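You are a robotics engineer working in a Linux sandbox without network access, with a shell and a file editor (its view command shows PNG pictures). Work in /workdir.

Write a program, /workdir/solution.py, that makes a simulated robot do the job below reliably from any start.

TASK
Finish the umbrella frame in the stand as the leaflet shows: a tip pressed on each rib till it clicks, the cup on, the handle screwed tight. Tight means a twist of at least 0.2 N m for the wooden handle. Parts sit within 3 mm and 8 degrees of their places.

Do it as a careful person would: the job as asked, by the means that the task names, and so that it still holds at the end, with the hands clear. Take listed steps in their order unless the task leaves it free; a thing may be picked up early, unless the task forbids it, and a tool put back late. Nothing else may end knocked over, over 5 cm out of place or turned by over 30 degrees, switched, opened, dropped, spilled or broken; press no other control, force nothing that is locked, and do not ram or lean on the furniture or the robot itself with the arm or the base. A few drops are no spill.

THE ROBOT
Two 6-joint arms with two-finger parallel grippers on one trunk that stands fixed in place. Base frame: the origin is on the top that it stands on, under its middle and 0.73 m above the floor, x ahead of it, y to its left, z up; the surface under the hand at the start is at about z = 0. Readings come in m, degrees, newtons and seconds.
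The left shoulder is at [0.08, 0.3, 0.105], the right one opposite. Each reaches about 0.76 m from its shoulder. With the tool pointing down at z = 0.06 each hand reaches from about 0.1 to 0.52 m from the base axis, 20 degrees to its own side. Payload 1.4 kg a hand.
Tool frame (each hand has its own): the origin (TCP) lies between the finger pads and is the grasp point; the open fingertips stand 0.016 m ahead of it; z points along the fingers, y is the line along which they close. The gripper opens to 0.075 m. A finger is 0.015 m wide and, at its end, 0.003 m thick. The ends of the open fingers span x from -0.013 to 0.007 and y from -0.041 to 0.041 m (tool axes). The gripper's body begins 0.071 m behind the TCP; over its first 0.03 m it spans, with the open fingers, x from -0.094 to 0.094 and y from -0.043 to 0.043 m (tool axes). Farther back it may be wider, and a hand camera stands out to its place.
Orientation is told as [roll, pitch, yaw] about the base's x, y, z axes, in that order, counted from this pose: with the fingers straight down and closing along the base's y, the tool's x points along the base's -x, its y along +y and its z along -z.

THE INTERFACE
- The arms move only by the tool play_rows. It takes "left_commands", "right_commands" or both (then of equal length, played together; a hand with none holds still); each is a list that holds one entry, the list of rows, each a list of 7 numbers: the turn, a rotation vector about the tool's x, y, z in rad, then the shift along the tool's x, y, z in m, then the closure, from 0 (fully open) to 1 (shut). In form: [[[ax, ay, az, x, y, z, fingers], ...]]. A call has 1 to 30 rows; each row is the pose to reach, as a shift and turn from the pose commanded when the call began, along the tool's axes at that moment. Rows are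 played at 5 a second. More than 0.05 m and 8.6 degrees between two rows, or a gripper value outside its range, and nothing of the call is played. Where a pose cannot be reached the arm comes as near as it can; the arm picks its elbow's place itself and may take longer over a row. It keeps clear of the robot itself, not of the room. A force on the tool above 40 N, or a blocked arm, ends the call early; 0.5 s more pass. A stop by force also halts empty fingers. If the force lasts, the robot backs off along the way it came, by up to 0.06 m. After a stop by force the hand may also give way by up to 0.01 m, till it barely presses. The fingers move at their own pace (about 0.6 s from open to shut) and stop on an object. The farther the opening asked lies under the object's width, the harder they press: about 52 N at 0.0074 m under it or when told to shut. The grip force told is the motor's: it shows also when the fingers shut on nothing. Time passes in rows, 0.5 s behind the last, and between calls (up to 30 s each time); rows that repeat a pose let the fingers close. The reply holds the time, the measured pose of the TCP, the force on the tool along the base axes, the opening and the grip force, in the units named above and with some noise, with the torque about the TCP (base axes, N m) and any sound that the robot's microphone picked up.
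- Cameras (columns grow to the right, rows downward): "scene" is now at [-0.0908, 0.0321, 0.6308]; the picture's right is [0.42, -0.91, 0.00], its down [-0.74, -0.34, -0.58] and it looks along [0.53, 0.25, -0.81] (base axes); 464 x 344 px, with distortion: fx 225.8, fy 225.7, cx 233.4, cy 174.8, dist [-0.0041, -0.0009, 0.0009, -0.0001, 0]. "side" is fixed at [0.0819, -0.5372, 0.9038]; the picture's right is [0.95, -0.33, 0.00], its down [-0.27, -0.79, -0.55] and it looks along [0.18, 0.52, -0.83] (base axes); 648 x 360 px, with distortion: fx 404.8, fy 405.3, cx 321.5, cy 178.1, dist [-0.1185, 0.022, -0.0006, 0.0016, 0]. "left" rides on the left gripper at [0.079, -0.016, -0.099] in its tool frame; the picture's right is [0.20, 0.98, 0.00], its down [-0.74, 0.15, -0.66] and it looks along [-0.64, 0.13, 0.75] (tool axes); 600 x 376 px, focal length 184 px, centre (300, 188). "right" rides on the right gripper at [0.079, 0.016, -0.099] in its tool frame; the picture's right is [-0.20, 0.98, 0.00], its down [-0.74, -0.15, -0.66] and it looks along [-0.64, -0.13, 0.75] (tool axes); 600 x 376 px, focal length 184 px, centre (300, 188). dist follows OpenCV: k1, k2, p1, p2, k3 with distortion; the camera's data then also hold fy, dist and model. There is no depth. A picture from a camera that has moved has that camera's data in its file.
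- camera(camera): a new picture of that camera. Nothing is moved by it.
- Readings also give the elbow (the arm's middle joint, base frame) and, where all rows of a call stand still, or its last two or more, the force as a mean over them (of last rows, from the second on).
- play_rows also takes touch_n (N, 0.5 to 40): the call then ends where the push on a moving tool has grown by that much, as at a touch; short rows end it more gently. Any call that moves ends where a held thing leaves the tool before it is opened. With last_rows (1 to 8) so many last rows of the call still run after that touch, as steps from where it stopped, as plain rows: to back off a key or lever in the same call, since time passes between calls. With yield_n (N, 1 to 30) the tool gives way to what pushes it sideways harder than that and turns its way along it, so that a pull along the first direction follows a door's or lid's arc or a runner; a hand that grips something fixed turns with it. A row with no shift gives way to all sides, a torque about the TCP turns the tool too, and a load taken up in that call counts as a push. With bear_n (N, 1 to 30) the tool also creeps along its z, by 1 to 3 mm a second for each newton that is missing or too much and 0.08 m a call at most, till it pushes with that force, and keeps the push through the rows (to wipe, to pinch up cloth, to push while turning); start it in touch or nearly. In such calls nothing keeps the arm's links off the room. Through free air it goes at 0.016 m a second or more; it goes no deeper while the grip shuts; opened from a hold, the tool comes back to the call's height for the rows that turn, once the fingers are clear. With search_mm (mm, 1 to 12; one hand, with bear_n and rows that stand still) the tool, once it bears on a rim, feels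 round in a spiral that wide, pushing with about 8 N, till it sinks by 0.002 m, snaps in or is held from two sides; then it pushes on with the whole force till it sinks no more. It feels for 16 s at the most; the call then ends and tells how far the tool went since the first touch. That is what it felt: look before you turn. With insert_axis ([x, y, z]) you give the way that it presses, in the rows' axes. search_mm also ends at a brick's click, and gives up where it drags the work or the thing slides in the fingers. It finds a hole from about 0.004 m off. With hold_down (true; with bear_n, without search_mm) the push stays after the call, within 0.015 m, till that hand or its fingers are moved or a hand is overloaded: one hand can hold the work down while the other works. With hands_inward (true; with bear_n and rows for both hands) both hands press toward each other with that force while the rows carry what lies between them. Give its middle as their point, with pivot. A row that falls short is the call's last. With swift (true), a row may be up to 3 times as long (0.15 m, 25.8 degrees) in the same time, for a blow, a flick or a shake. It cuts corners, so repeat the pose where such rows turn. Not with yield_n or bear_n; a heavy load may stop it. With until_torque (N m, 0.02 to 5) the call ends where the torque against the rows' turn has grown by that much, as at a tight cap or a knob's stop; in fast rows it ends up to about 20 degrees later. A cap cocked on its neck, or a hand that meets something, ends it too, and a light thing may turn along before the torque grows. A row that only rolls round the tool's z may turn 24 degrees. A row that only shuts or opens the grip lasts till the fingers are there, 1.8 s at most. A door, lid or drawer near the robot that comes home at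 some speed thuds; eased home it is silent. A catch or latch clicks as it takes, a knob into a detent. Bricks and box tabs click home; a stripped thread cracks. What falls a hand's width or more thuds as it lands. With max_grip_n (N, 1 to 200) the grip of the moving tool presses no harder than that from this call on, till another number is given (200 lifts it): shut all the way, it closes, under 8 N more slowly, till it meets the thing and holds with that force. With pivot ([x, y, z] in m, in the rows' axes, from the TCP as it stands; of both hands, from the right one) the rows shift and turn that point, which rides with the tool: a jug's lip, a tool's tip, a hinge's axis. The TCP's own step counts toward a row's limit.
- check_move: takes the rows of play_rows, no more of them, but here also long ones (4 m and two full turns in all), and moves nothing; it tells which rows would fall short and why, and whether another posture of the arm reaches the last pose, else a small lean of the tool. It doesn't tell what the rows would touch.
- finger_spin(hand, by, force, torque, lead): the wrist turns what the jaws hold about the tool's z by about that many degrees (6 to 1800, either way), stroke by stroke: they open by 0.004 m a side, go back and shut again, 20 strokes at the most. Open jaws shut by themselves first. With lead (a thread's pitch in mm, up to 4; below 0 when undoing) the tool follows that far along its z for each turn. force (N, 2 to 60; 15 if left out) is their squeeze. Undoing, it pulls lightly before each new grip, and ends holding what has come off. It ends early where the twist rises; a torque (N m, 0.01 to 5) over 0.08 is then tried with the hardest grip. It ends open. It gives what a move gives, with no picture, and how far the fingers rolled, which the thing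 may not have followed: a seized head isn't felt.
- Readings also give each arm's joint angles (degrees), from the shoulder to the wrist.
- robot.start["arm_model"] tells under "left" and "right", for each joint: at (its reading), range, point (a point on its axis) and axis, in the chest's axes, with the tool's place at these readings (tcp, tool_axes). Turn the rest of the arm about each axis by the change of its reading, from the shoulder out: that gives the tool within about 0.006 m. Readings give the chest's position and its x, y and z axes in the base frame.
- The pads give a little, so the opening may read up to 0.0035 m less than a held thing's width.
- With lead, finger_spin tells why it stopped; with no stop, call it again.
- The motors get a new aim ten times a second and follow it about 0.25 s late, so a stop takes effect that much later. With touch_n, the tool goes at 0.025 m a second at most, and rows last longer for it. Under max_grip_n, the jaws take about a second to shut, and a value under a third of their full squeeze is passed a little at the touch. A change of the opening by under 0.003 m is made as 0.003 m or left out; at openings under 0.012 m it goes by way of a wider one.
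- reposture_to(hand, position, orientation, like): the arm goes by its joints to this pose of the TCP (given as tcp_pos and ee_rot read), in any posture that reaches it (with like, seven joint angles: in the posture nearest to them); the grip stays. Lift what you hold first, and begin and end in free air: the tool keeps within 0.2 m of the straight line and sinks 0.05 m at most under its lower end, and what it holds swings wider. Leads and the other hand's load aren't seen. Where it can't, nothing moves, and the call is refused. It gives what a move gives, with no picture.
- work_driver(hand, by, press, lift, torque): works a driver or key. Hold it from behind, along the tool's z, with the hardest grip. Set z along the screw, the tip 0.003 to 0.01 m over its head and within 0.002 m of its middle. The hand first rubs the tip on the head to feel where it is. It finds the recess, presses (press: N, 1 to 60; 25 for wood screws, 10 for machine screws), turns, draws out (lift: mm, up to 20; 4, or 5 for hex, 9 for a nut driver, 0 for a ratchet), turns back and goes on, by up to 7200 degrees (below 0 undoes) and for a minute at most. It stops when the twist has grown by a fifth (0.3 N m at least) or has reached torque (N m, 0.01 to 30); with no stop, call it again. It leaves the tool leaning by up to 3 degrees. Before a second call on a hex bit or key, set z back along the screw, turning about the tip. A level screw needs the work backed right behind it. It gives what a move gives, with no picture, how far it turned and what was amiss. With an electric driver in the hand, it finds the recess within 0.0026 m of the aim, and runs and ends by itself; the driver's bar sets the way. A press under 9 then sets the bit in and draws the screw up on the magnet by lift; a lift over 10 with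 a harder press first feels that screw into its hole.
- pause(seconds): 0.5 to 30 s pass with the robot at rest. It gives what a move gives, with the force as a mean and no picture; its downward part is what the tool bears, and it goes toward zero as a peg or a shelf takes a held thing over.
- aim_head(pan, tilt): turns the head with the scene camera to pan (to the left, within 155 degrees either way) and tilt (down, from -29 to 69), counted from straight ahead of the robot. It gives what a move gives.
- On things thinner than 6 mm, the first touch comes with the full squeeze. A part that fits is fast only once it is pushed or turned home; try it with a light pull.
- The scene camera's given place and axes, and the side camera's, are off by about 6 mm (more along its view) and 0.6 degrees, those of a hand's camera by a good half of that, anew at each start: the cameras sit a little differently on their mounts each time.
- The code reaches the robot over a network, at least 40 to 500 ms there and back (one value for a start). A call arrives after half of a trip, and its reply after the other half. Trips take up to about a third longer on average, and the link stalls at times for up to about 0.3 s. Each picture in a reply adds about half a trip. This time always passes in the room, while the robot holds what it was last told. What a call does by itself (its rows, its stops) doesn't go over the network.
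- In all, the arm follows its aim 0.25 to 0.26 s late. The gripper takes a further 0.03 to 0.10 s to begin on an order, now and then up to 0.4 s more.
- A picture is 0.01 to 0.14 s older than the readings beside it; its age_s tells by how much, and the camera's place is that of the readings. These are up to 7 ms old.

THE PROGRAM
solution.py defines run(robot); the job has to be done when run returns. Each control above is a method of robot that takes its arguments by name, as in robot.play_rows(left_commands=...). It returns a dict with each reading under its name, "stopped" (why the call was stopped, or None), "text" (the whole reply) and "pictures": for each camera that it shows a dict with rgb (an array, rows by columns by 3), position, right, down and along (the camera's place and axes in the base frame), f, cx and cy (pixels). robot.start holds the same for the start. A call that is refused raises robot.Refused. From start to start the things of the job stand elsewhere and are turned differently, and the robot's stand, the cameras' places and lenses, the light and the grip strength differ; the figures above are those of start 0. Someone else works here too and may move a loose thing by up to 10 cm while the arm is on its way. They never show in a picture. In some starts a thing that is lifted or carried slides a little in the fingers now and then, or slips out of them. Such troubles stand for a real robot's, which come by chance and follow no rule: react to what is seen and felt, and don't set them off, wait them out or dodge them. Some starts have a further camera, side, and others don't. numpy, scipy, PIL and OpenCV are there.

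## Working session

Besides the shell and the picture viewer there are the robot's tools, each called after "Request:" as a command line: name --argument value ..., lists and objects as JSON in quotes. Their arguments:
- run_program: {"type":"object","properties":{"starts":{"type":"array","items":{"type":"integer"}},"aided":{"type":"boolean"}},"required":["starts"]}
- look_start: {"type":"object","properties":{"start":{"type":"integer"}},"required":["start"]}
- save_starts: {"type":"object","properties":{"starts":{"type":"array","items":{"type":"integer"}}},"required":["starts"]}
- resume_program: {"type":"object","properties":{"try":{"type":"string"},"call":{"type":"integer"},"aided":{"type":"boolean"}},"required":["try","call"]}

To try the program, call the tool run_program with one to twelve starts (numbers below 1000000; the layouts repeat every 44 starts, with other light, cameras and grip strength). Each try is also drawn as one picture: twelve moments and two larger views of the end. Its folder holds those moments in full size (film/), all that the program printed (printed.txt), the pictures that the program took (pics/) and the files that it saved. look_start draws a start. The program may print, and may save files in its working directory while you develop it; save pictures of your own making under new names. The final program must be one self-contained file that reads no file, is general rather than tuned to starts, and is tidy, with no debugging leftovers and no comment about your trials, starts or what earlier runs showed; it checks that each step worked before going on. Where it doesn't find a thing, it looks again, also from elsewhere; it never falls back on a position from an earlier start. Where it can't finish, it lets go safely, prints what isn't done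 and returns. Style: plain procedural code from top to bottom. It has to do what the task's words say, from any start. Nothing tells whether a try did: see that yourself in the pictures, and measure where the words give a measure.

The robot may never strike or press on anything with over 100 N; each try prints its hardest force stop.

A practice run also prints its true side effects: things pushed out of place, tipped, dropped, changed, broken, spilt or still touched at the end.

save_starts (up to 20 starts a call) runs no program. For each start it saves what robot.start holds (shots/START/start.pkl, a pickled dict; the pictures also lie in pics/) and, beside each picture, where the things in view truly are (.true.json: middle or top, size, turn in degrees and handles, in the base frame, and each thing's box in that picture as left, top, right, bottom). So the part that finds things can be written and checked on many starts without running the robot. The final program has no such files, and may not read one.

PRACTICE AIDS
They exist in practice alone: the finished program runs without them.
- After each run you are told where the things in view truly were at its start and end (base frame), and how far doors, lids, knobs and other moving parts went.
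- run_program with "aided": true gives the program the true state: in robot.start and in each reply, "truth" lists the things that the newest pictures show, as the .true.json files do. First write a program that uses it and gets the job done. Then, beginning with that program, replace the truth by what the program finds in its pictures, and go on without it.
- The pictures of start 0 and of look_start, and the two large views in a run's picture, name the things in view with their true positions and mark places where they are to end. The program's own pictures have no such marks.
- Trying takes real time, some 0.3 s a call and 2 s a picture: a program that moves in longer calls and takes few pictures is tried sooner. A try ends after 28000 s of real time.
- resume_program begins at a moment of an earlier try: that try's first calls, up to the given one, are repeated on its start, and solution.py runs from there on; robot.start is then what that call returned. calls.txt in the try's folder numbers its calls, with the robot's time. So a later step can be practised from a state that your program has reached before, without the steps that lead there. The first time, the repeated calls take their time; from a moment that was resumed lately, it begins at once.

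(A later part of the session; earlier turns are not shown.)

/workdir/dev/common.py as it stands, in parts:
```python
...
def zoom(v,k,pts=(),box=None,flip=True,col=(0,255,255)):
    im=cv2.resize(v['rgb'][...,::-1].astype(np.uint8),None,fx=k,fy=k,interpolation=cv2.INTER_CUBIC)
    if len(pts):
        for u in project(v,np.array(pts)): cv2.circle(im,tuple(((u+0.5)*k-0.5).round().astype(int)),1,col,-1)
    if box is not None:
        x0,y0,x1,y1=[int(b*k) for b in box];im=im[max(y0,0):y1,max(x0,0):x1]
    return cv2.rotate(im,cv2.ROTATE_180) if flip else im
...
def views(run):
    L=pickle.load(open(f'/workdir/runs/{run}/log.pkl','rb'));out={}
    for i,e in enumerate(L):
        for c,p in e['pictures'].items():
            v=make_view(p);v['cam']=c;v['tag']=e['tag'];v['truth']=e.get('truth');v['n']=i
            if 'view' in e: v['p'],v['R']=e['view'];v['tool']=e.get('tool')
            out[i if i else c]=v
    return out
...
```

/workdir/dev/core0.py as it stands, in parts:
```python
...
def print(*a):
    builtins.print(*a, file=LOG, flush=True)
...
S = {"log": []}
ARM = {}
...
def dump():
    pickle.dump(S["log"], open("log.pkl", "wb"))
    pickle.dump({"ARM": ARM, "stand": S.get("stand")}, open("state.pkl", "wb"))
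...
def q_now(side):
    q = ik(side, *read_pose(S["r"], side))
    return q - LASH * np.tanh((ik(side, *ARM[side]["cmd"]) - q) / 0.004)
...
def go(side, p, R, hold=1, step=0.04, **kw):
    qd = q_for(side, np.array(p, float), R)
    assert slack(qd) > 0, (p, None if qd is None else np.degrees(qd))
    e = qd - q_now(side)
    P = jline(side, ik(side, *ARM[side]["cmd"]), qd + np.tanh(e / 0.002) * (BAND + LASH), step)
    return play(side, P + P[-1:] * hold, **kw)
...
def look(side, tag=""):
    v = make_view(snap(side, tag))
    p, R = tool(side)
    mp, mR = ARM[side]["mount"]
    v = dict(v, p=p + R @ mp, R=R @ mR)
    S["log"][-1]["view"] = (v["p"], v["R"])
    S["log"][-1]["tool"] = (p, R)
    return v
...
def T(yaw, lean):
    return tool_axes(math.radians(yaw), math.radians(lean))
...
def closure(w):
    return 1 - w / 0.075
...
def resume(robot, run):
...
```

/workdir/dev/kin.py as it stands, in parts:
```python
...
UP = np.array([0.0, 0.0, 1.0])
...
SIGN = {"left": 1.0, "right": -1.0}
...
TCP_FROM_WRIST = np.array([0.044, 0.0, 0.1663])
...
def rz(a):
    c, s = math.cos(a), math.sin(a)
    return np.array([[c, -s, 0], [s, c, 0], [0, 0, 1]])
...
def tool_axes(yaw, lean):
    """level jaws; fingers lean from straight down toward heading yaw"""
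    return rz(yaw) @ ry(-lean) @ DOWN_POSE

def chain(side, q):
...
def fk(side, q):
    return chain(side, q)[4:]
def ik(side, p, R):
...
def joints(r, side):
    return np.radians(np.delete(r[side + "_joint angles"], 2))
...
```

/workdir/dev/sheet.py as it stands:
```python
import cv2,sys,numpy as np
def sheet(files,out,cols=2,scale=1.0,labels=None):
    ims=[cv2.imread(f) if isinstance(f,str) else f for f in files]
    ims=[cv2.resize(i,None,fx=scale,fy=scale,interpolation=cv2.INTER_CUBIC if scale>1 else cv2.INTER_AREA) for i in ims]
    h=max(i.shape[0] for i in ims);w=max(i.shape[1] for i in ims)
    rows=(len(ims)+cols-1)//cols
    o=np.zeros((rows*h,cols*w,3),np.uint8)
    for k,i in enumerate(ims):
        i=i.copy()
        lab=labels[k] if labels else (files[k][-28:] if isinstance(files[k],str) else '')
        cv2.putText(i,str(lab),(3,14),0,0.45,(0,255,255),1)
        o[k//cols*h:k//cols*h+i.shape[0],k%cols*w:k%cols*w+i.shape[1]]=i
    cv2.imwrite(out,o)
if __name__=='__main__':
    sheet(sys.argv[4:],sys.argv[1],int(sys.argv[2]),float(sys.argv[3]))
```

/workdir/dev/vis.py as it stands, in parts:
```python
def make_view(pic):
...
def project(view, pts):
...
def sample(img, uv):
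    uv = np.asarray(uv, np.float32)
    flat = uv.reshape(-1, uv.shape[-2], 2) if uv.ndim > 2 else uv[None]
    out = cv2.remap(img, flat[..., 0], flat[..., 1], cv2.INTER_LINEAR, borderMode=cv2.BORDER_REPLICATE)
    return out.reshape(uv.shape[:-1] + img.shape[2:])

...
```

```bash
cd /workdir; grep -v locate runs/013_start0/log.txt | cut -c1-300
```

```text
   tip base [240.46  65.65 191.09] axis [0.07  0.049 0.996] [0.42 0.44] in tool [12.79 -1.1  13.99] [-0.504  0.086 -0.859]
=== offset [ 0.9446 -1.1652  0.    ]
   tip base [245.43  60.86 190.87] axis [0.016 0.002 1.   ] [0.31 0.4 ] in tool [13.1  -1.25 14.76] [-0.513  0.098 -0.852]
   before base-rib [ 1.3  -2.35  0.96] F [1.6, -2.2, 2.3] w 0.0086 lead [-1.3  1.1  1.3] []
   2 base-rib [ 0.55 -2.66  0.44] F [0.2, -0.6, 7.6] w 0.0086 lead [ -2.2   3.3 -11.1] []
       ([0.246, 0.06, 0.199], -141.0, 1)
   4 base-rib [ 1.43 -2.27  0.31] F [0.4, -0.7, 9.0] w 0.0086 lead [ -5.2   6.2 -16.8] []
       ([0.246, 0.06, 0.199], -141.0, 1)
   6 base-rib [ 0.52 -3.08  0.32] F [0.3, -0.6, 10.5] w 0.0086 lead [ -7.6  10.1 -22.6] []
       ([0.246, 0.06, 0.198], -141.0, 1)
   8 base-rib [ 0.57 -2.9  -0.06] F [0.6, -1.1, 12.1] w 0.0086 lead [-10.6  13.6 -27.8] []
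       ([0.246, 0.06, 0.198], -141.0, 1)
   tip base [245.96  60.03 185.89] axis [0.005 0.007 1.   ] [0.34 0.45] in tool [12.55 -0.22 14.08] [-0.508  0.092 -0.857]
   tip base [244.4   61.89 197.47] axis [0.037 0.001 0.999] [0.35 0.56] in tool [13.88 -1.69 13.54] [-0.522  0.115 -0.845]
=== offset [ 1.5744 -1.942   0.    ]
   tip base [246.71  60.03 190.13] axis [ 0.003 -0.033  0.999] [0.38 0.41] in tool [13.47 -1.45 14.35] [-0.547  0.102 -0.831]
   before base-rib [ 2.19 -2.63  1.1 ] F [1.0, -1.5, 2.8] w 0.0086 lead [-0.7  0.5  1.2] []
   2 base-rib [ 1.69 -2.9   0.93] F [-0.2, -1.0, 6.7] w 0.0086 lead [ -2.4   3.3 -11.7] []
       ([0.246, 0.06, 0.199], -141.0, 3)
   4 base-rib [ 2.54 -2.54  0.77] F [-0.3, -1.8, 8.7] w 0.0086 lead [ -5.7   6.3 -17.6] []
       ([0.246, 0.06, 0.199], -141.0, 3)
   6 base-rib [ 2.21 -2.61  0.3 ] F [0.0, -1.3, 9.7] w 0.0086 lead [ -8.5   9.9 -23.1] []
       ([0.246, 0.06, 0.199], -141.0, 3)
   8 base-rib [ 0.8  -3.39  0.25] F [-0.4, -0.9, 12.1] w 0.0086 lead [-10.7  13.8 -28.9] []
       ([0.246, 0.06, 0.199], -141.0, 3)
   tip base [246.66  59.99 185.86] axis [-0.006 -0.03   1.   ] [0.36 0.43] in tool [13.19  0.22 14.03] [-0.549  0.093 -0.831]
   tip base [245.45  61.66 196.78] axis [ 0.034 -0.057  0.998] [0.36 0.4 ] in tool [14.48 -1.16 14.15] [-0.577  0.111 -0.809]
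=== offset [1.5536 1.2595 0.    ]
   tip base [245.79  63.68 191.33] axis [0.008 0.004 1.   ] [0.35 0.48] in tool [14.07 -1.57 13.96] [-0.576  0.117 -0.809]
   before base-rib [0.93 0.74 1.22] F [2.6, -2.5, 2.8] w 0.0086 lead [-0.6  0.7  0.4] []
   2 base-rib [ 0.21  0.08 -1.35] F [-0.1, -0.9, 2.7] w 0.0086 lead [-2.4  4.  -9.9] []
       ([0.244, 0.063, 0.196], -141.0, 3)
   4 base-rib [-1.04 -0.7  -2.31] F [0.2, -0.4, 4.1] w 0.0086 lead [ -4.9   8.4 -15.6] []
       ([0.244, 0.063, 0.195], -141.0, 3)
   6 base-rib [-0.53 -0.31 -3.89] F [0.0, -2.0, 6.1] w 0.0086 lead [ -8.5  12.3 -20.7] []
       ([0.244, 0.063, 0.194], -141.0, 3)
   8 base-rib [-0.78 -0.12 -5.7 ] F [0.7, -0.8, 6.0] w 0.0086 lead [-11.7  16.5 -25.1] []
       ([0.244, 0.063, 0.192], -141.0, 3)
   tip base [244.56  62.17 180.26] axis [-0.004  0.037  0.999] [0.27 0.58] in tool [13.07 -0.96 13.55] [-0.54   0.123 -0.832]
   tip base [244.61  63.78 197.44] axis [0.021 0.031 0.999] [0.38 0.46] in tool [14.24 -2.59 13.28] [-0.56   0.147 -0.815]
=== offset [-1.2595  1.5536 -0.    ]
   tip base [243.9   63.58 191.11] axis [-0.012  0.012  1.   ] [0.38 0.43] in tool [13.8  -2.66 13.97] [-0.548  0.142 -0.824]
   before base-rib [-1.3   0.78  0.7 ] F [1.1, -1.0, 2.4] w 0.0086 lead [-0.8  1.   1.4] []
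   2 base-rib [-1.08 -1.36 -1.54] F [1.0, -1.3, 3.9] w 0.0086 lead [ -3.3   5.  -10. ] []
       ([0.244, 0.062, 0.196], -141.0, 4)
   4 base-rib [-1.7  -1.35 -2.22] F [1.3, -2.2, 3.8] w 0.0086 lead [ -6.    8.7 -15.9] []
       ([0.244, 0.062, 0.195], -141.0, 4)
   6 base-rib [-1.03 -0.75 -5.18] F [1.6, -2.4, 4.6] w 0.0086 lead [ -9.7  12.3 -19.3] []
       ([0.244, 0.062, 0.193], -141.0, 4)
   8 base-rib [-1.49 -0.92 -5.66] F [1.3, -1.5, 5.5] w 0.0086 lead [-12.8  16.3 -25. ] []
       ([0.244, 0.062, 0.192], -141.0, 4)
   tip base [244.64  61.87 180.1 ] axis [-0.054  0.027  0.998] [0.34 0.47] in tool [12.91 -1.14 13.93] [-0.518  0.118 -0.847]
   tip base [242.55  64.77 196.14] axis [-0.019  0.015  1.   ] [0.36 0.4 ] in tool [13.78 -1.73 13.46] [-0.54   0.142 -0.829]
=== offset [-2.3304 -1.8893  0.    ]
   tip base [241.52  60.26 190.27] axis [ 0.006 -0.015  1.   ] [0.36 0.41] in tool [13.91 -2.37 14.  ] [-0.555  0.134 -0.821]
   before base-rib [-3.41 -2.26  0.77] F [2.0, -1.8, 2.3] w 0.0086 lead [-0.4  0.3  1.4] []
   2 base-rib [-3.9  -2.54  0.65] F [-0.1, -0.7, 8.0] w 0.0086 lead [ -2.4   3.6 -11.9] []
       ([0.241, 0.06, 0.198], -141.0, 3)
   4 base-rib [-3.37 -2.48  0.59] F [-0.5, -0.8, 8.0] w 0.0086 lead [ -5.5   6.7 -18.1] []
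       ([0.241, 0.06, 0.198], -141.0, 3)
   6 base-rib [-4.72 -3.14  0.21] F [0.1, -0.6, 8.6] w 0.0086 lead [ -7.8  10.6 -23.9] []
       ([0.241, 0.06, 0.198], -141.0, 3)
   8 base-rib [-5.06 -3.26 -0.09] F [0.2, 0.0, 11.7] w 0.0086 lead [-10.7  14.5 -29.5] []
       ([0.241, 0.06, 0.198], -141.0, 3)
   tip base [241.83  60.54 185.77] axis [-0.035 -0.017  0.999] [0.37 0.41] in tool [13.31  0.38 13.8 ] [-0.544  0.096 -0.833]
   tip base [241.12  61.52 196.39] axis [-0.02  -0.031  0.999] [0.41 0.43] in tool [14.65 -2.4  13.59] [-0.549  0.104 -0.829]
```

```bash
cd /workdir/dev; grep -n "" ../runs/006_start0/calls.txt | sed -n 26,31p; cat > e4.py <<'E'
def run(robot):
  try:
    resume(robot, "006_start0")
    L = pickle.load(open("/workdir/runs/006_start0/log.pkl", "rb"))
    for side in SIGN: ARM[side]["cmd"] = L[28]["cmd"][side]; ARM[side]["grip"] = 0.0
    c = S["stand"]
    cup = np.array([0.191, -0.096, 0.008])
    for yaw, lean, z in ((57, 10, 0.12), (57, 20, 0.06), (90, 20, 0.03), (30, 30, 0.025)):
        go("right", cup + UP * z, T(yaw, lean)); look("right", "cup")
    go("right", cup + UP * 0.15, T(57, 20))
    go("right", [0.2, -0.3, 0.28], T(0, 35))
    h = np.array([0.405, 0.025, 0.015])
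    go("left", h + UP * 0.25 + [0.02, 0.05, 0], T(-30, 35)); look("left", "handle")
    for d, yaw, lean in (([0.04, 0.04, 0.12], -60, 5), ([0.04, 0.04, 0.06], -90, 10), ([0.04, 0.03, 0.05], -126, 15), ([0.12, 0.0, 0.05], -60, 10)):
        go("left", h + d, T(yaw, lean)); look("left", "handle")
    go("left", h + UP * 0.25 + [0.02, 0.1, 0], T(-30, 35))
    go("left", [0.25, 0.3, 0.28], T(0, 35))
    t = np.array([0.174, 0.17, 0.005])
    for yaw, lean, z in ((-50, 0, 0.12), (-55, 10, 0.03), (-100, 10, 0.03), (-120, 20, 0.03)):
        go("left", t + UP * z, T(yaw, lean)); look("left", "tip")
  finally:
    dump()
E
cat kin.py vis.py body.py core0.py e4.py > ../solution.py
```

```text
26:26 34.7 s play_rows
27:27 34.8 s camera
28:28 37.5 s play_rows
29:29 39.7 s play_rows
30:30 39.9 s camera
31:31 41.2 s play_rows
```

Request:
resume_program --try "006_start0" --call 28 --aided true

```text
start 0: the program crashed; ended at 54 s after 12 calls; force stops 0; side effects: none; picture: runs/014_start0/film.png
truly, at the start (base frame, m): silver tip cup middle [0.191, -0.096, 0.008], turned 77.0 degrees; red rib tip middle [0.421, 0.145, 0.005], turned -114.0 degrees; red rib tip middle [0.174, 0.17, 0.005], turned -145.0 degrees; red rib tip middle [0.262, 0.25, 0.026], turned -90.0 degrees; red rib tip middle [0.312, 0.25, 0.026], turned -90.0 degrees; red rib tip middle [0.312, 0.19, 0.026], turned -90.0 degrees; red rib tip middle [0.538, 0.03, 0.005], turned -8.0 degrees; red rib tip middle [0.443, 0.071, 0.005], turned -36.0 degrees; wooden handle middle [0.405, 0.025, 0.015], turned 144.0 degrees; tipping leaflet middle [0.517, -0.251, 0.133], turned -85.0 degrees; tip board middle [0.287, 0.22, 0.01], turned -90.0 degrees; handle board middle [0.279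, -0.149, 0.012], turned -94.0 degrees; frame stand middle [0.287, 0.02, 0.105], turned -90.0 degrees
truly, at the end (base frame, m): silver tip cup middle [0.191, -0.096, 0.008], turned 77.0 degrees; red rib tip middle [0.421, 0.145, 0.005], turned -114.0 degrees; red rib tip middle [0.174, 0.17, 0.005], turned -145.0 degrees; red rib tip middle [0.262, 0.25, 0.026], turned -90.0 degrees; red rib tip middle [0.312, 0.25, 0.026], turned -90.0 degrees; red rib tip middle [0.538, 0.03, 0.005], turned -8.0 degrees; red rib tip middle [0.443, 0.071, 0.005], turned -36.0 degrees; wooden handle middle [0.405, 0.025, 0.015], turned 144.0 degrees; frame stand middle [0.287, 0.02, 0.105], turned -90.0 degrees; handle board middle [0.279, -0.165, 0.012], turned -84.0 degrees; tip board middle [0.287, 0.22, 0.01], turned -90.0 degrees; tipping leaflet middle [0.517, -0.251, 0.133], turned -85.0 degrees
Traceback (most recent call last):
  File "solution.py", line 606, in run
    go("left", h + d, T(yaw, lean)); look("left", "handle")
    ~~^^^^^^^^^^^^^^^^^^^^^^^^^^^^^
  File "solution.py", line 431, in go
    assert slack(qd) > 0, (p, None if qd is None else np.degrees(qd))
           ^^^^^^^^^^^^^
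AssertionError: (array([0.445, 0.065, 0.135]), None)
```

```bash
cd /workdir/dev; cat ../runs/014_start0/log.txt; python - <<'E'
exec(open('/workdir/dev/common.py').read())
V=views('014_start0')
ks=[k for k in V if isinstance(k,int)];print([(k,V[k]['tag']) for k in ks])
sheet([zoom(V[k],1) for k in ks],'a.png',3,0.8,labels=ks)
E
```

```text
[(2, 'snap cup'), (4, 'snap cup'), (6, 'snap cup'), (8, 'snap cup'), (12, 'snap handle')]
```

View /workdir/dev/a.png

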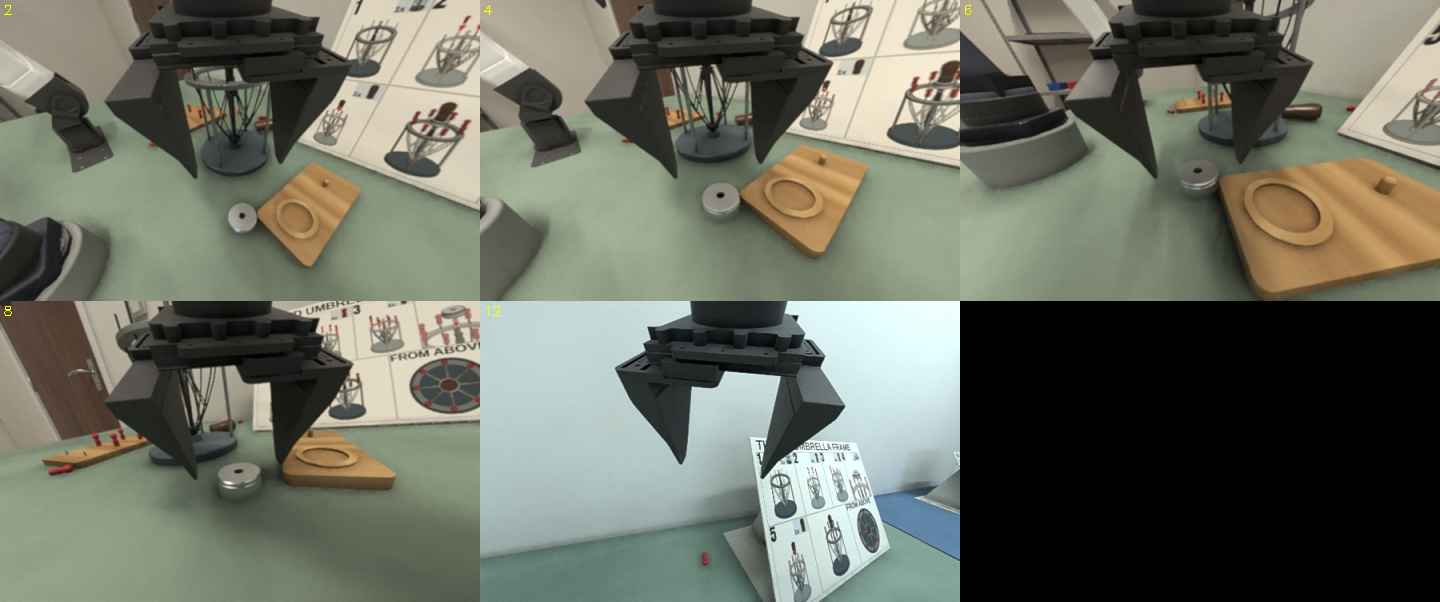

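```bash
cd /workdir/dev; cat > geo.py <<'E'

def finger_balls():
    """Balls (x, y beyond the pad, z, radius) that fill a finger."""
    out = []
    for z, thick in ((0.0145, 0.003), (0.009, 0.0036), (0.002, 0.0046), (-0.006, 0.006), (-0.015, 0.008), (-0.026, 0.013), (-0.04, 0.019), (-0.056, 0.024)):
        front, back = 0.0065 - thick / 2, -0.002 - (0.0145 - z) * 0.92
        for t in np.linspace(0, 1, 2 + int((front - back) / 0.012)):
            r = thick / 2 * (1 - 0.45 * t * (z < 0))
            out.append((front + t * (back - front), r, z, r))
    return np.array(out)

FINGER = finger_balls()
PALM = np.array([(x, y, -0.082, 0.017) for x in (-0.078, -0.044, -0.01) for y in (-0.032, 0, 0.032)]
                + [(-0.044, 0, z, 0.036) for z in (-0.115, -0.145, -0.17)]
                + [(0.083, 0.016, -0.104, 0.018), (0.062, 0.016, -0.112, 0.01), (0.044, 0.016, -0.118, 0.01), (0.026, 0.01, -0.124, 0.01), (0.006, 0.005, -0.13, 0.012)])

def arm_balls(side, q, width, cal):
    """Centres and radii of the balls that fill an arm: fingers first, then the hand, then the links."""
    shoulder, elbow, wrist, cross, tcp, R = chain(side, q + cal[:6])
    finger = FINGER[:, :3] + [0, width / 2, 0]
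    hand = np.vstack([finger, finger * [1, -1, 1], PALM[:, :3] * [1, -SIGN[side], 1]])
    t = np.linspace(0, 1, 7)[:, None]
    links = np.vstack([(wrist + cross) / 2, wrist + t * (elbow - wrist), elbow + t[1:] * (shoulder - elbow)])
    radii = np.r_[FINGER[:, 3], FINGER[:, 3], PALM[:, 3], [0.042] * 15]
    return np.vstack([tcp + (hand + cal[9:12]) @ R.T, links]) + cal[6:9], radii[:len(hand) + len(links)]
E
cat > t9.py <<'E'
exec(open('/workdir/dev/common.py').read()+open('/workdir/dev/geo.py').read())
def draw(v,sets,k,flip=False):
    im=zoom(v,k,flip=False)
    for P,r in sets:
        X=(P-v['p'])@v['R']
        for u,d,rr in zip(project(v,P),X[:,2],r):
            if d>0.03 and abs(u).max()<2000: cv2.circle(im,tuple(((u+0.5)*k).astype(int)),int(rr/d*v['f'][0]*k),(0,255,255),1)
    return cv2.rotate(im,cv2.ROTATE_180) if flip else im
run='013_start0'
L=pickle.load(open(f'/workdir/runs/{run}/log.pkl','rb'));V=views(run);A=pickle.load(open(f'/workdir/runs/{run}/state.pkl','rb'))['ARM']
print(len(FINGER))
ims=[]
s=pickle.load(open('/workdir/shots/0/start.pkl','rb'))
v=make_view(s['pictures']['side'])
ims.append(draw(v,[arm_balls(sd,joints(s,sd),0.075,A[sd]['cal']) for sd in SIGN],2.2))
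s=pickle.load(open('/workdir/shots/0/start.pkl','rb'))
v=make_view(s['pictures']['scene'])
ims.append(draw(v,[arm_balls(sd,joints(s,sd),0.075,A[sd]['cal']) for sd in SIGN],2.6))
sheet(ims,'a.png',1)
E
python t9.py
```

```text
33
```

View /workdir/dev/a.png

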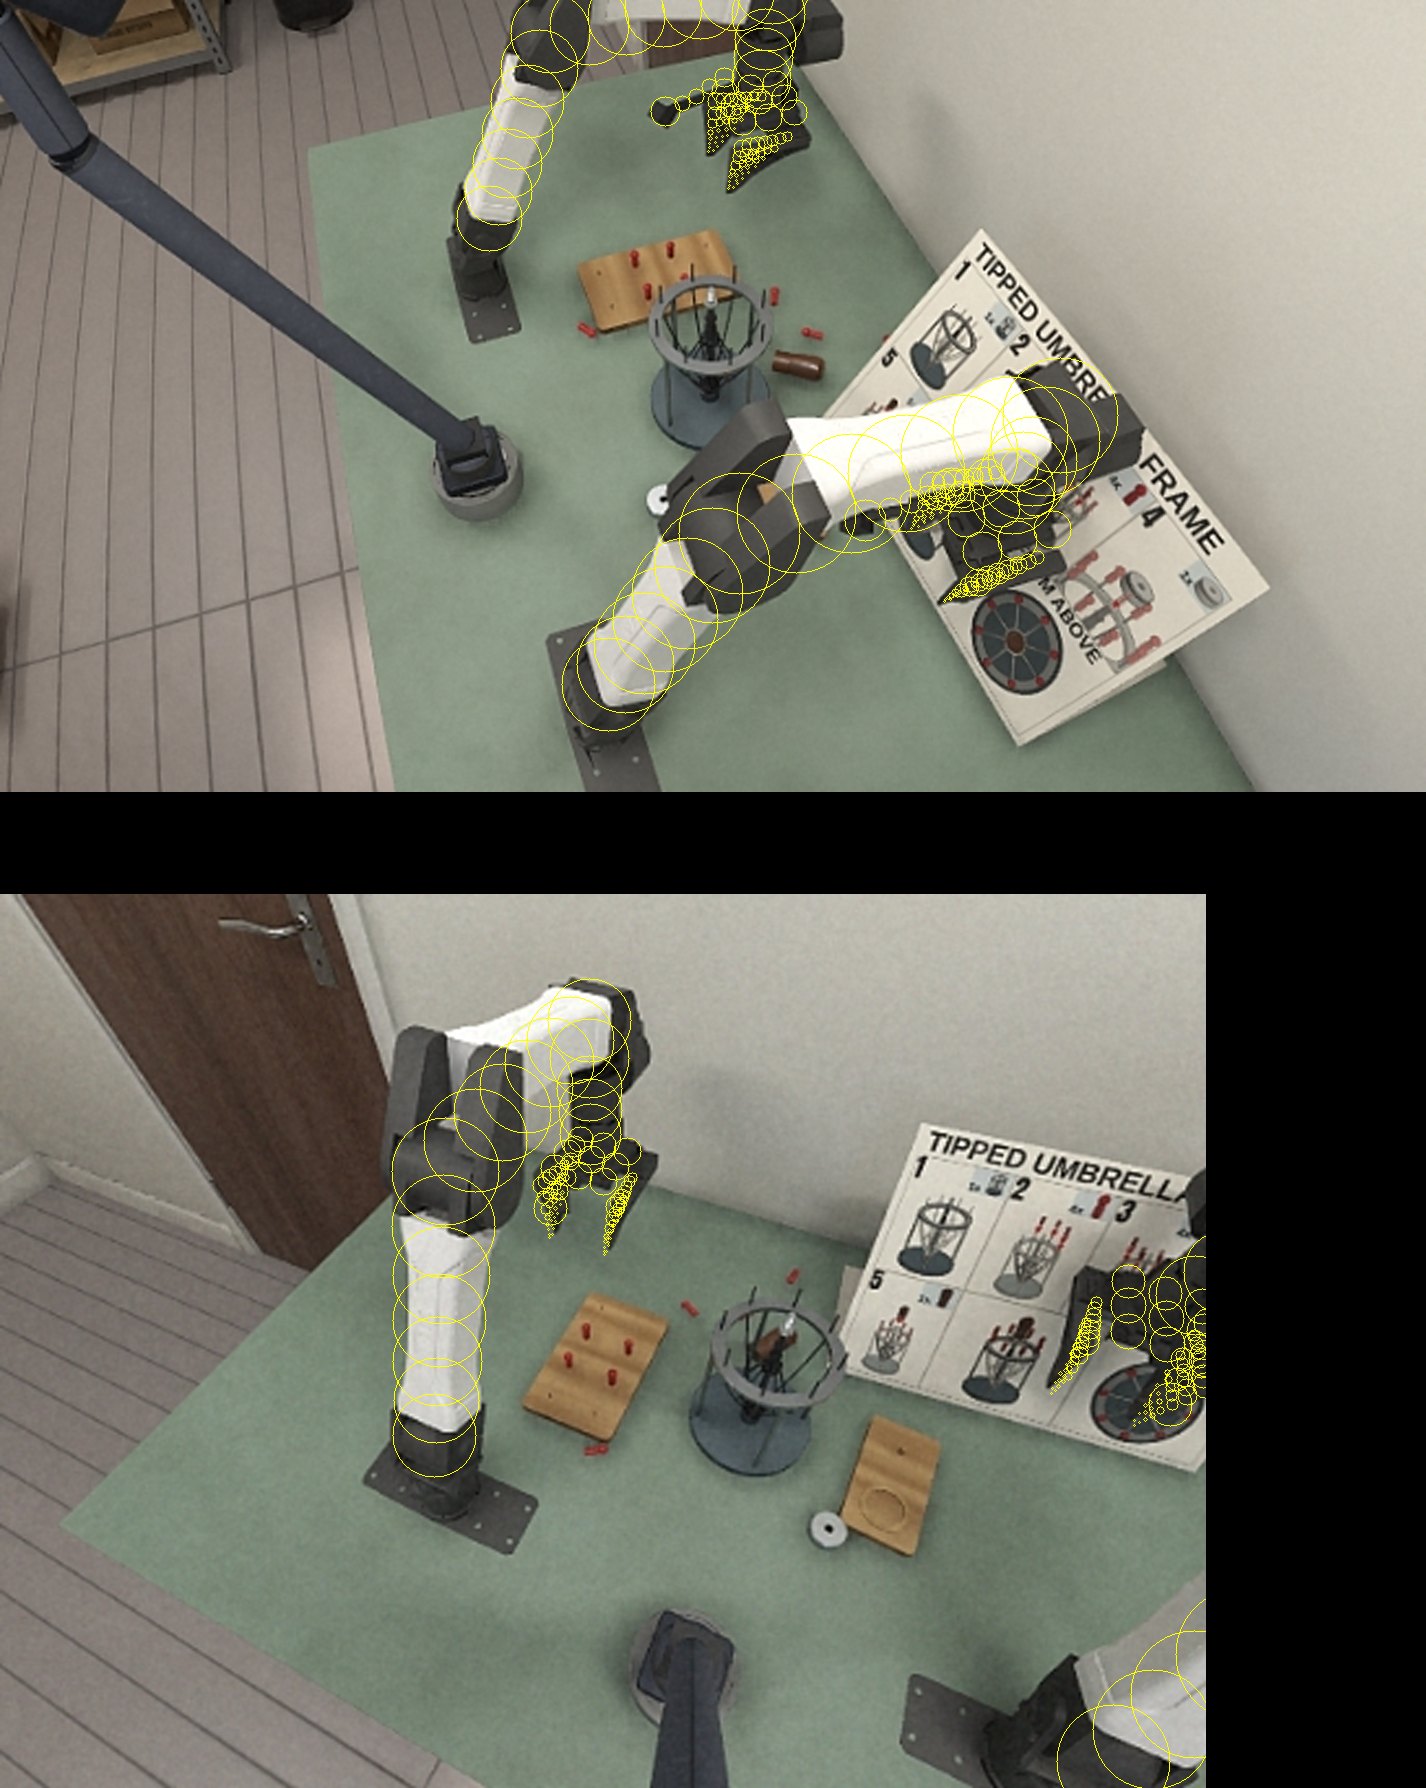

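```bash
cd /workdir/dev; cat > e4.py <<'E'
def run(robot):
  try:
    resume(robot, "006_start0")
    L = pickle.load(open("/workdir/runs/006_start0/log.pkl", "rb"))
    for side in SIGN: ARM[side]["cmd"] = L[28]["cmd"][side]; ARM[side]["grip"] = 0.0
    go("right", [0.26, -0.23, 0.42], T(30, 55))
    R0 = T(-50, 90); W = np.array([0.36, -0.02, 0.42])
    look("right", "empty")
    for g in (0.0, closure(0.01)):
      for roll in (-105, -90, -60, -30, 0, 30, 60, 90, 105)[::1 if g == 0 else -2]:
        R = R0 @ rz(math.radians(roll))
        go("left", W + R @ TCP_FROM_WRIST - R0[:, 2] * 0.05, R, grip=g)
        look("right", "hand"); S["log"][-1]["other"] = (q_now("left"), S["r"]["left_grip_width"])
  finally:
    dump()
E
cat kin.py vis.py body.py core0.py e4.py > ../solution.py
```

```text
(no output)
```

Request:
resume_program --try "006_start0" --call 28 --aided true

```text
start 0: the program crashed; ended at 38 s after 0 calls; force stops 0; side effects: none; picture: runs/015_start0/film.png
truly, at the start (base frame, m): silver tip cup middle [0.191, -0.096, 0.008], turned 77.0 degrees; red rib tip middle [0.421, 0.145, 0.005], turned -114.0 degrees; red rib tip middle [0.174, 0.17, 0.005], turned -145.0 degrees; red rib tip middle [0.262, 0.25, 0.026], turned -90.0 degrees; red rib tip middle [0.312, 0.25, 0.026], turned -90.0 degrees; red rib tip middle [0.312, 0.19, 0.026], turned -90.0 degrees; red rib tip middle [0.538, 0.03, 0.005], turned -8.0 degrees; red rib tip middle [0.443, 0.071, 0.005], turned -36.0 degrees; wooden handle middle [0.405, 0.025, 0.015], turned 144.0 degrees; tipping leaflet middle [0.517, -0.251, 0.133], turned -85.0 degrees; tip board middle [0.287, 0.22, 0.01], turned -90.0 degrees; handle board middle [0.279, -0.149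, 0.012], turned -94.0 degrees; frame stand middle [0.287, 0.02, 0.105], turned -90.0 degrees
truly, at the end (base frame, m): silver tip cup middle [0.191, -0.096, 0.008], turned 77.0 degrees; red rib tip middle [0.421, 0.145, 0.005], turned -114.0 degrees; red rib tip middle [0.174, 0.17, 0.005], turned -145.0 degrees; red rib tip middle [0.312, 0.25, 0.026], turned -90.0 degrees; red rib tip middle [0.538, 0.03, 0.005], turned -8.0 degrees; red rib tip middle [0.443, 0.071, 0.005], turned -36.0 degrees; wooden handle middle [0.405, 0.025, 0.015], turned 144.0 degrees; tip board middle [0.287, 0.22, 0.01], turned -90.0 degrees; handle board middle [0.279, -0.149, 0.012], turned -94.0 degrees; tipping leaflet middle [0.517, -0.251, 0.133], turned -85.0 degrees; frame stand middle [0.287, 0.02, 0.105], turned -90.0 degrees
Traceback (most recent call last):
  File "solution.py", line 597, in run
    go("right", [0.26, -0.23, 0.42], T(30, 55))
    ~~^^^^^^^^^^^^^^^^^^^^^^^^^^^^^^^^^^^^^^^^^
  File "solution.py", line 431, in go
    assert slack(qd) > 0, (p, None if qd is None else np.degrees(qd))
           ^^^^^^^^^^^^^
AssertionError: ([0.26, -0.23, 0.42], array([  9.4016, -13.9598,  50.964 ,  91.1867,  73.5673, -15.9583]))
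```

```bash
cd /workdir/dev; cat ../runs/015_start0/log.txt; cat > t9.py <<'E'
exec(open('/workdir/dev/common.py').read()+open('/workdir/dev/geo.py').read())
def draw(v,sets,k,flip=False,box=None):
    im=zoom(dict(v,rgb=255*(v['rgb']/255)**0.6),k,flip=False)
    for P,r in sets:
        X=(P-v['p'])@v['R']
        for u,d,rr in zip(project(v,P),X[:,2],r):
            if d>0.03 and abs(u).max()<2000: cv2.circle(im,tuple(((u+0.5)*k).astype(int)),int(rr/d*v['f'][0]*k),(0,255,255),1)
    if box is not None:
        x0,y0,x1,y1=[int(b*k) for b in box];im=im[max(y0,0):y1,max(x0,0):x1]
    return cv2.rotate(im,cv2.ROTATE_180) if flip else im
run='015_start0'
L=pickle.load(open(f'/workdir/runs/{run}/log.pkl','rb'));V=views(run);A=pickle.load(open(f'/workdir/runs/{run}/state.pkl','rb'))['ARM']
ks=[k for k in V if isinstance(k,int) and 'other' in L[k]]
if __name__=='__main__':
    sheet([draw(V[k],[arm_balls('left',*L[k]['other'],A['left']['cal'])],1,True) for k in ks[:9]],'a.png',3,0.85,labels=ks)
E
python t9.py
```

```text
Traceback (most recent call last):
  File "/workdir/dev/t9.py", line 15, in <module>
    sheet([draw(V[k],[arm_balls('left',*L[k]['other'],A['left']['cal'])],1,True) for k in ks[:9]],'a.png',3,0.85,labels=ks)
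    ~~~~~^^^^^^^^^^^^^^^^^^^^^^^^^^^^^^^^^^^^^^^^^^^^^^^^^^^^^^^^^^^^^^^^^^^^^^^^^^^^^^^^^^^^^^^^^^^^^^^^^^^^^^^^^^^^^^^^^^
  File "/workdir/dev/sheet.py", line 5, in sheet
    h=max(i.shape[0] for i in ims);w=max(i.shape[1] for i in ims)
ValueError: max() iterable argument is empty
```

View /workdir/dev/a.png

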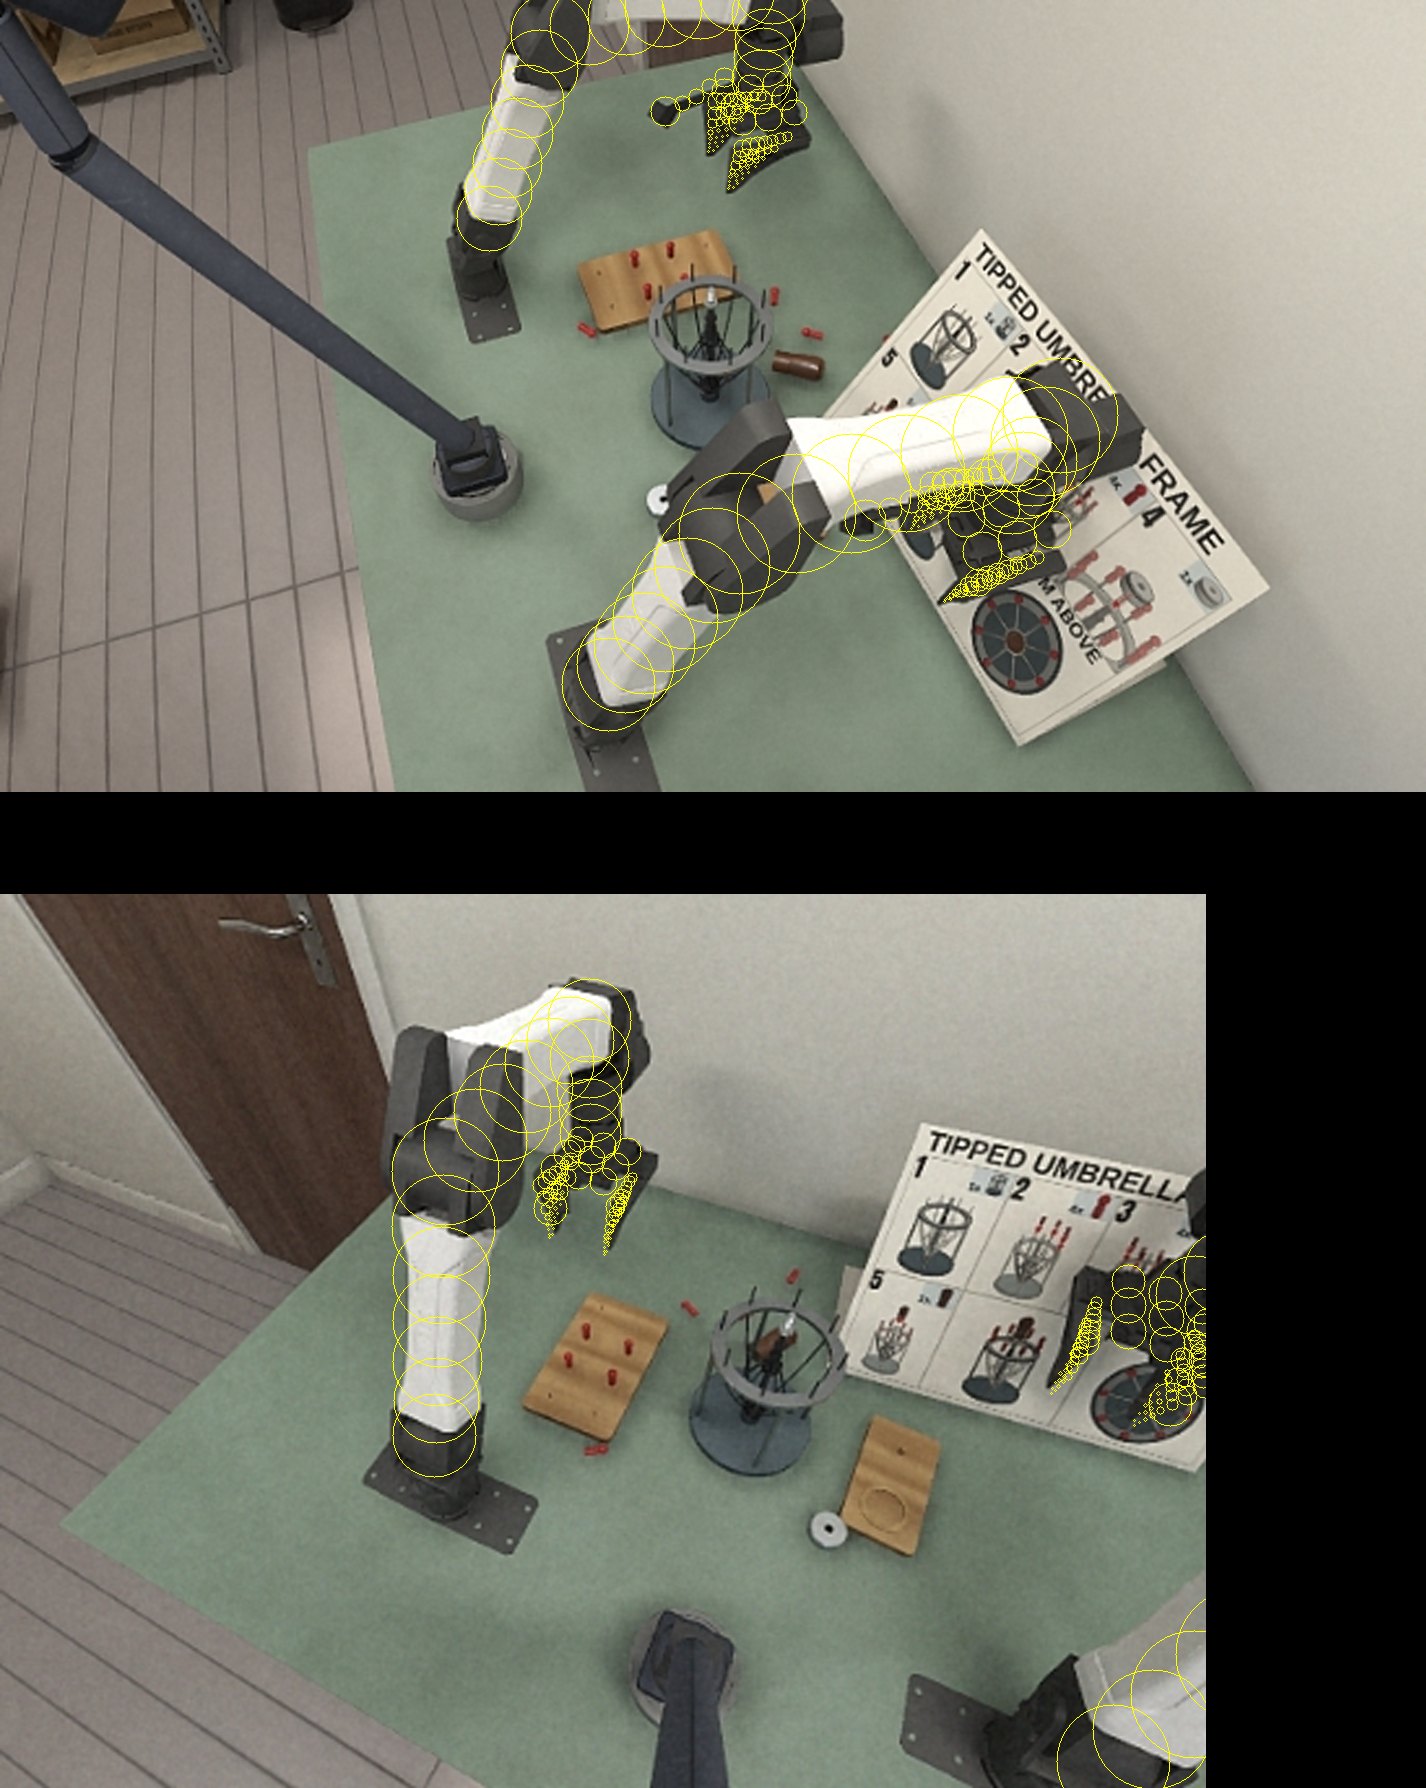

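```bash
cd /workdir/dev; python - <<'E'
exec(open('/workdir/dev/common.py').read())
T=lambda y,l:tool_axes(math.radians(y),math.radians(l))
print(np.degrees(ik('right',np.array([0.27,-0.22,0.38]),T(30,60))))
R0=T(-40,90);W=np.array([0.32,0.04,0.42])
for roll in (-105,0,105):
    R=R0@rz(math.radians(roll));p=W+R@TCP_FROM_WRIST;print(p,np.degrees(ik('left',p,R)))
E
sed -i 's/go("right", \[0.26, -0.23, 0.42\], T(30, 55))/go("right", [0.27, -0.22, 0.38], T(30, 60))/; s/R0 = T(-50, 90); W = np.array(\[0.36, -0.02, 0.42\])/R0 = T(-40, 90); W = np.array([0.32, 0.04, 0.42])/; s/ - R0\[:, 2\] \* 0.05//' e4.py; cat kin.py vis.py body.py core0.py e4.py > ../solution.py
```

```text
[ 10.316 -28.615  78.723  71.408  73.04  -10.141]
[ 0.42  -0.099  0.431] [ 45.      5.891  85.878  -1.77   95.    105.   ]
[ 0.447 -0.067  0.376] [45.     5.891 85.878 -1.77  95.     0.   ]
[ 0.475 -0.034  0.431] [  45.       5.891   85.878   -1.77    95.    -105.   ]
```

Request:
resume_program --try "006_start0" --call 28 --aided true

```text
start 0: the program ran to its end; ended at 70 s after 30 calls; force stops 0; side effects: none; picture: runs/016_start0/film.png
truly, at the start (base frame, m): silver tip cup middle [0.191, -0.096, 0.008], turned 77.0 degrees; red rib tip middle [0.421, 0.145, 0.005], turned -114.0 degrees; red rib tip middle [0.174, 0.17, 0.005], turned -145.0 degrees; red rib tip middle [0.262, 0.25, 0.026], turned -90.0 degrees; red rib tip middle [0.312, 0.25, 0.026], turned -90.0 degrees; red rib tip middle [0.312, 0.19, 0.026], turned -90.0 degrees; red rib tip middle [0.538, 0.03, 0.005], turned -8.0 degrees; red rib tip middle [0.443, 0.071, 0.005], turned -36.0 degrees; wooden handle middle [0.405, 0.025, 0.015], turned 144.0 degrees; tipping leaflet middle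 [0.517, -0.251, 0.133], turned -85.0 degrees; tip board middle [0.287, 0.22, 0.01], turned -90.0 degrees; handle board middle [0.279, -0.149, 0.012], turned -94.0 degrees; frame stand middle [0.287, 0.02, 0.105], turned -90.0 degrees
truly, at the end (base frame, m): silver tip cup middle [0.191, -0.096, 0.008], turned 77.0 degrees; red rib tip middle [0.421, 0.145, 0.005], turned -114.0 degrees; red rib tip middle [0.174, 0.17, 0.005], turned -145.0 degrees; red rib tip middle [0.312, 0.25, 0.026], turned -90.0 degrees; red rib tip middle [0.538, 0.03, 0.005], turned -8.0 degrees; red rib tip middle [0.443, 0.071, 0.005], turned -36.0 degrees; wooden handle middle [0.405, 0.025, 0.015], turned 144.0 degrees; tipping leaflet middle [0.517, -0.251, 0.133], turned -85.0 degrees; handle board middle [0.279, -0.149, 0.012], turned -94.0 degrees; frame stand middle [0.287, 0.02, 0.105], turned -90.0 degrees
```

```bash
cd /workdir/dev; cat ../runs/016_start0/log.txt; sed -i 's/015_start0/016_start0/' t9.py; rm a.png; python t9.py
```

```text
(no output)
```

View /workdir/dev/a.png

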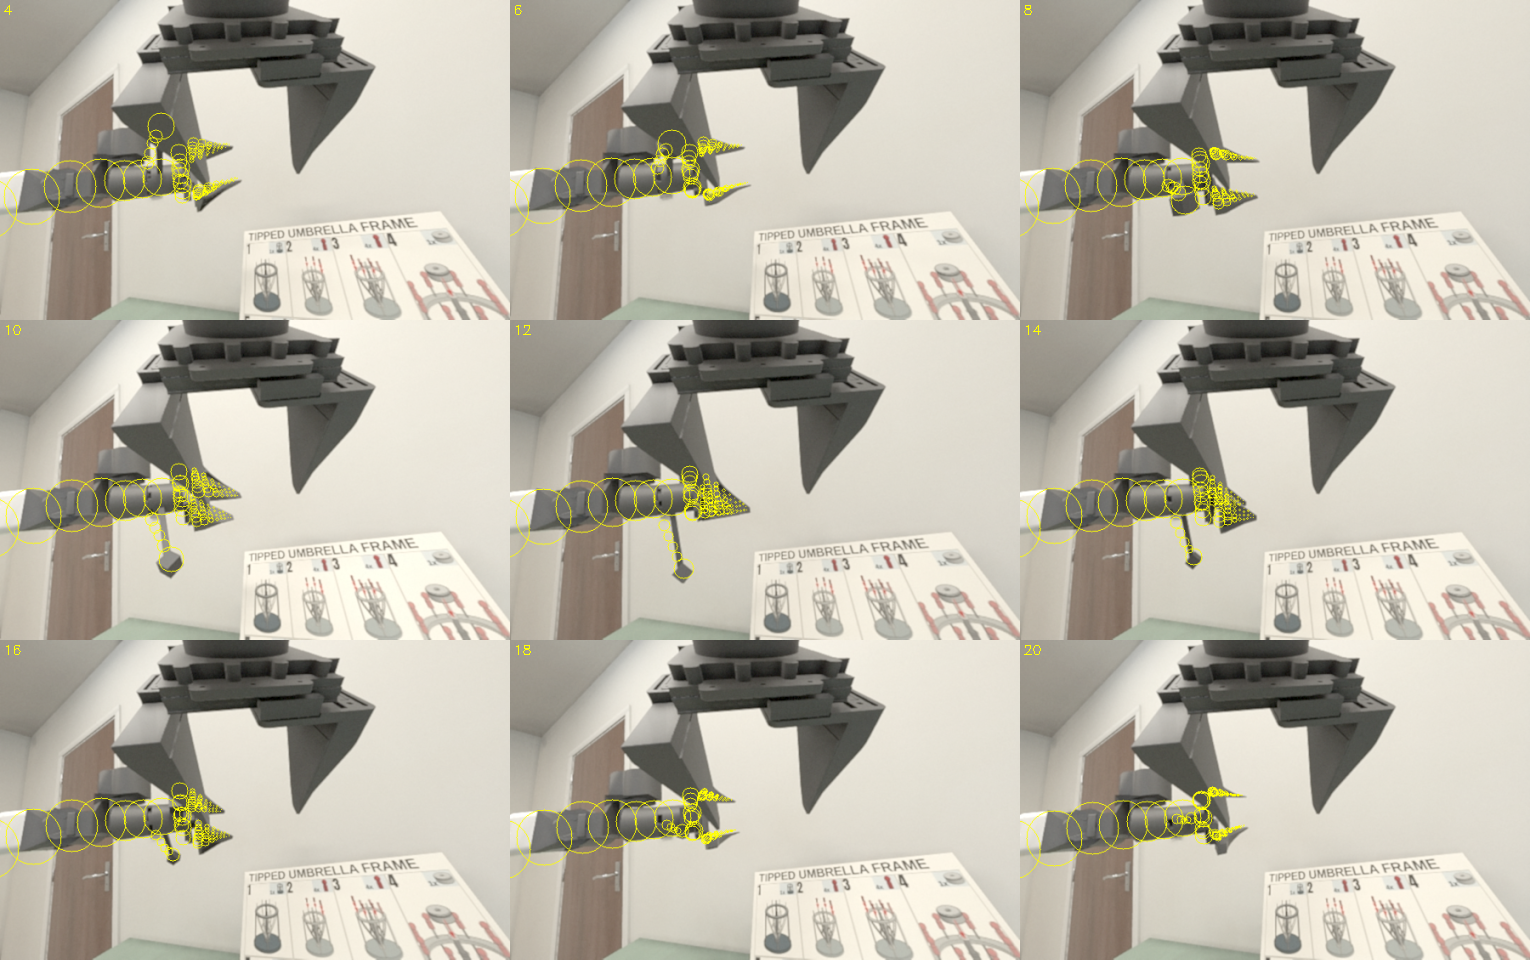

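```bash
cd /workdir/dev; cat > t10.py <<'E'
__name__='x'
exec(open('t9.py').read())
def rect(k,plane,off):
    v=V[k];q,w=L[k]['other'];cal=A['left']['cal'];p,R=fk('left',q+cal[:6]);p=p+cal[6:9]+R@cal[9:12]
    s=0.0005
    zz,aa=np.meshgrid(np.arange(-0.26,0.03,s),np.arange(-0.15,0.12,s) if plane=='x' else np.arange(-0.135,0.135,s))
    P=np.stack([aa,off+0*aa,zz],-1) if plane=='x' else np.stack([off+0*aa,aa,zz],-1)
    im=sample((255*(v['rgb']/255)**0.55)[...,::-1].astype(np.uint8).copy(),project(v,p+P@R.T)).copy()
    a0=aa[0,0]
    for z in np.arange(-0.26,0.03,0.02):
        u=int(round((z+0.26)/s));im[::4,u]=(0,255,255);cv2.putText(im,str(int(round(z*1000))),(u-12,530),0,0.35,(255,0,0),1)
    for a in np.arange(-0.14,0.13,0.02):
        u=int(round((a-a0)/s))
        if 0<=u<len(im): im[u,::4]=(0,255,255);cv2.putText(im,str(int(round(a*1000))),(0,u),0,0.35,(255,0,0),1)
    print(k,R.T@(v['p']-p),w)
    return im
print(ks)
sheet([rect(12,'x',-0.016),rect(26,'x',0),rect(18,'y',-0.07),rect(6,'y',0),rect(22,'y',-0.07),rect(30,'y',0)],'a.png',2,1.0,labels=['12 y=-16','26 y=0','18 x=-70','6 x=0','22 x=-70','30 x=0'])
E
python t10.py
```

```text
[4, 6, 8, 10, 12, 14, 16, 18, 20, 22, 24, 26, 28, 30]
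12 [ 0.015 -0.342 -0.093] 0.075
26 [ 0.01  -0.341 -0.091] 0.009
18 [-0.386 -0.056 -0.093] 0.075
6 [ 0.296  0.062 -0.091] 0.075
22 [-0.388  0.036 -0.093] 0.009
30 [ 0.272  0.14  -0.093] 0.009
```

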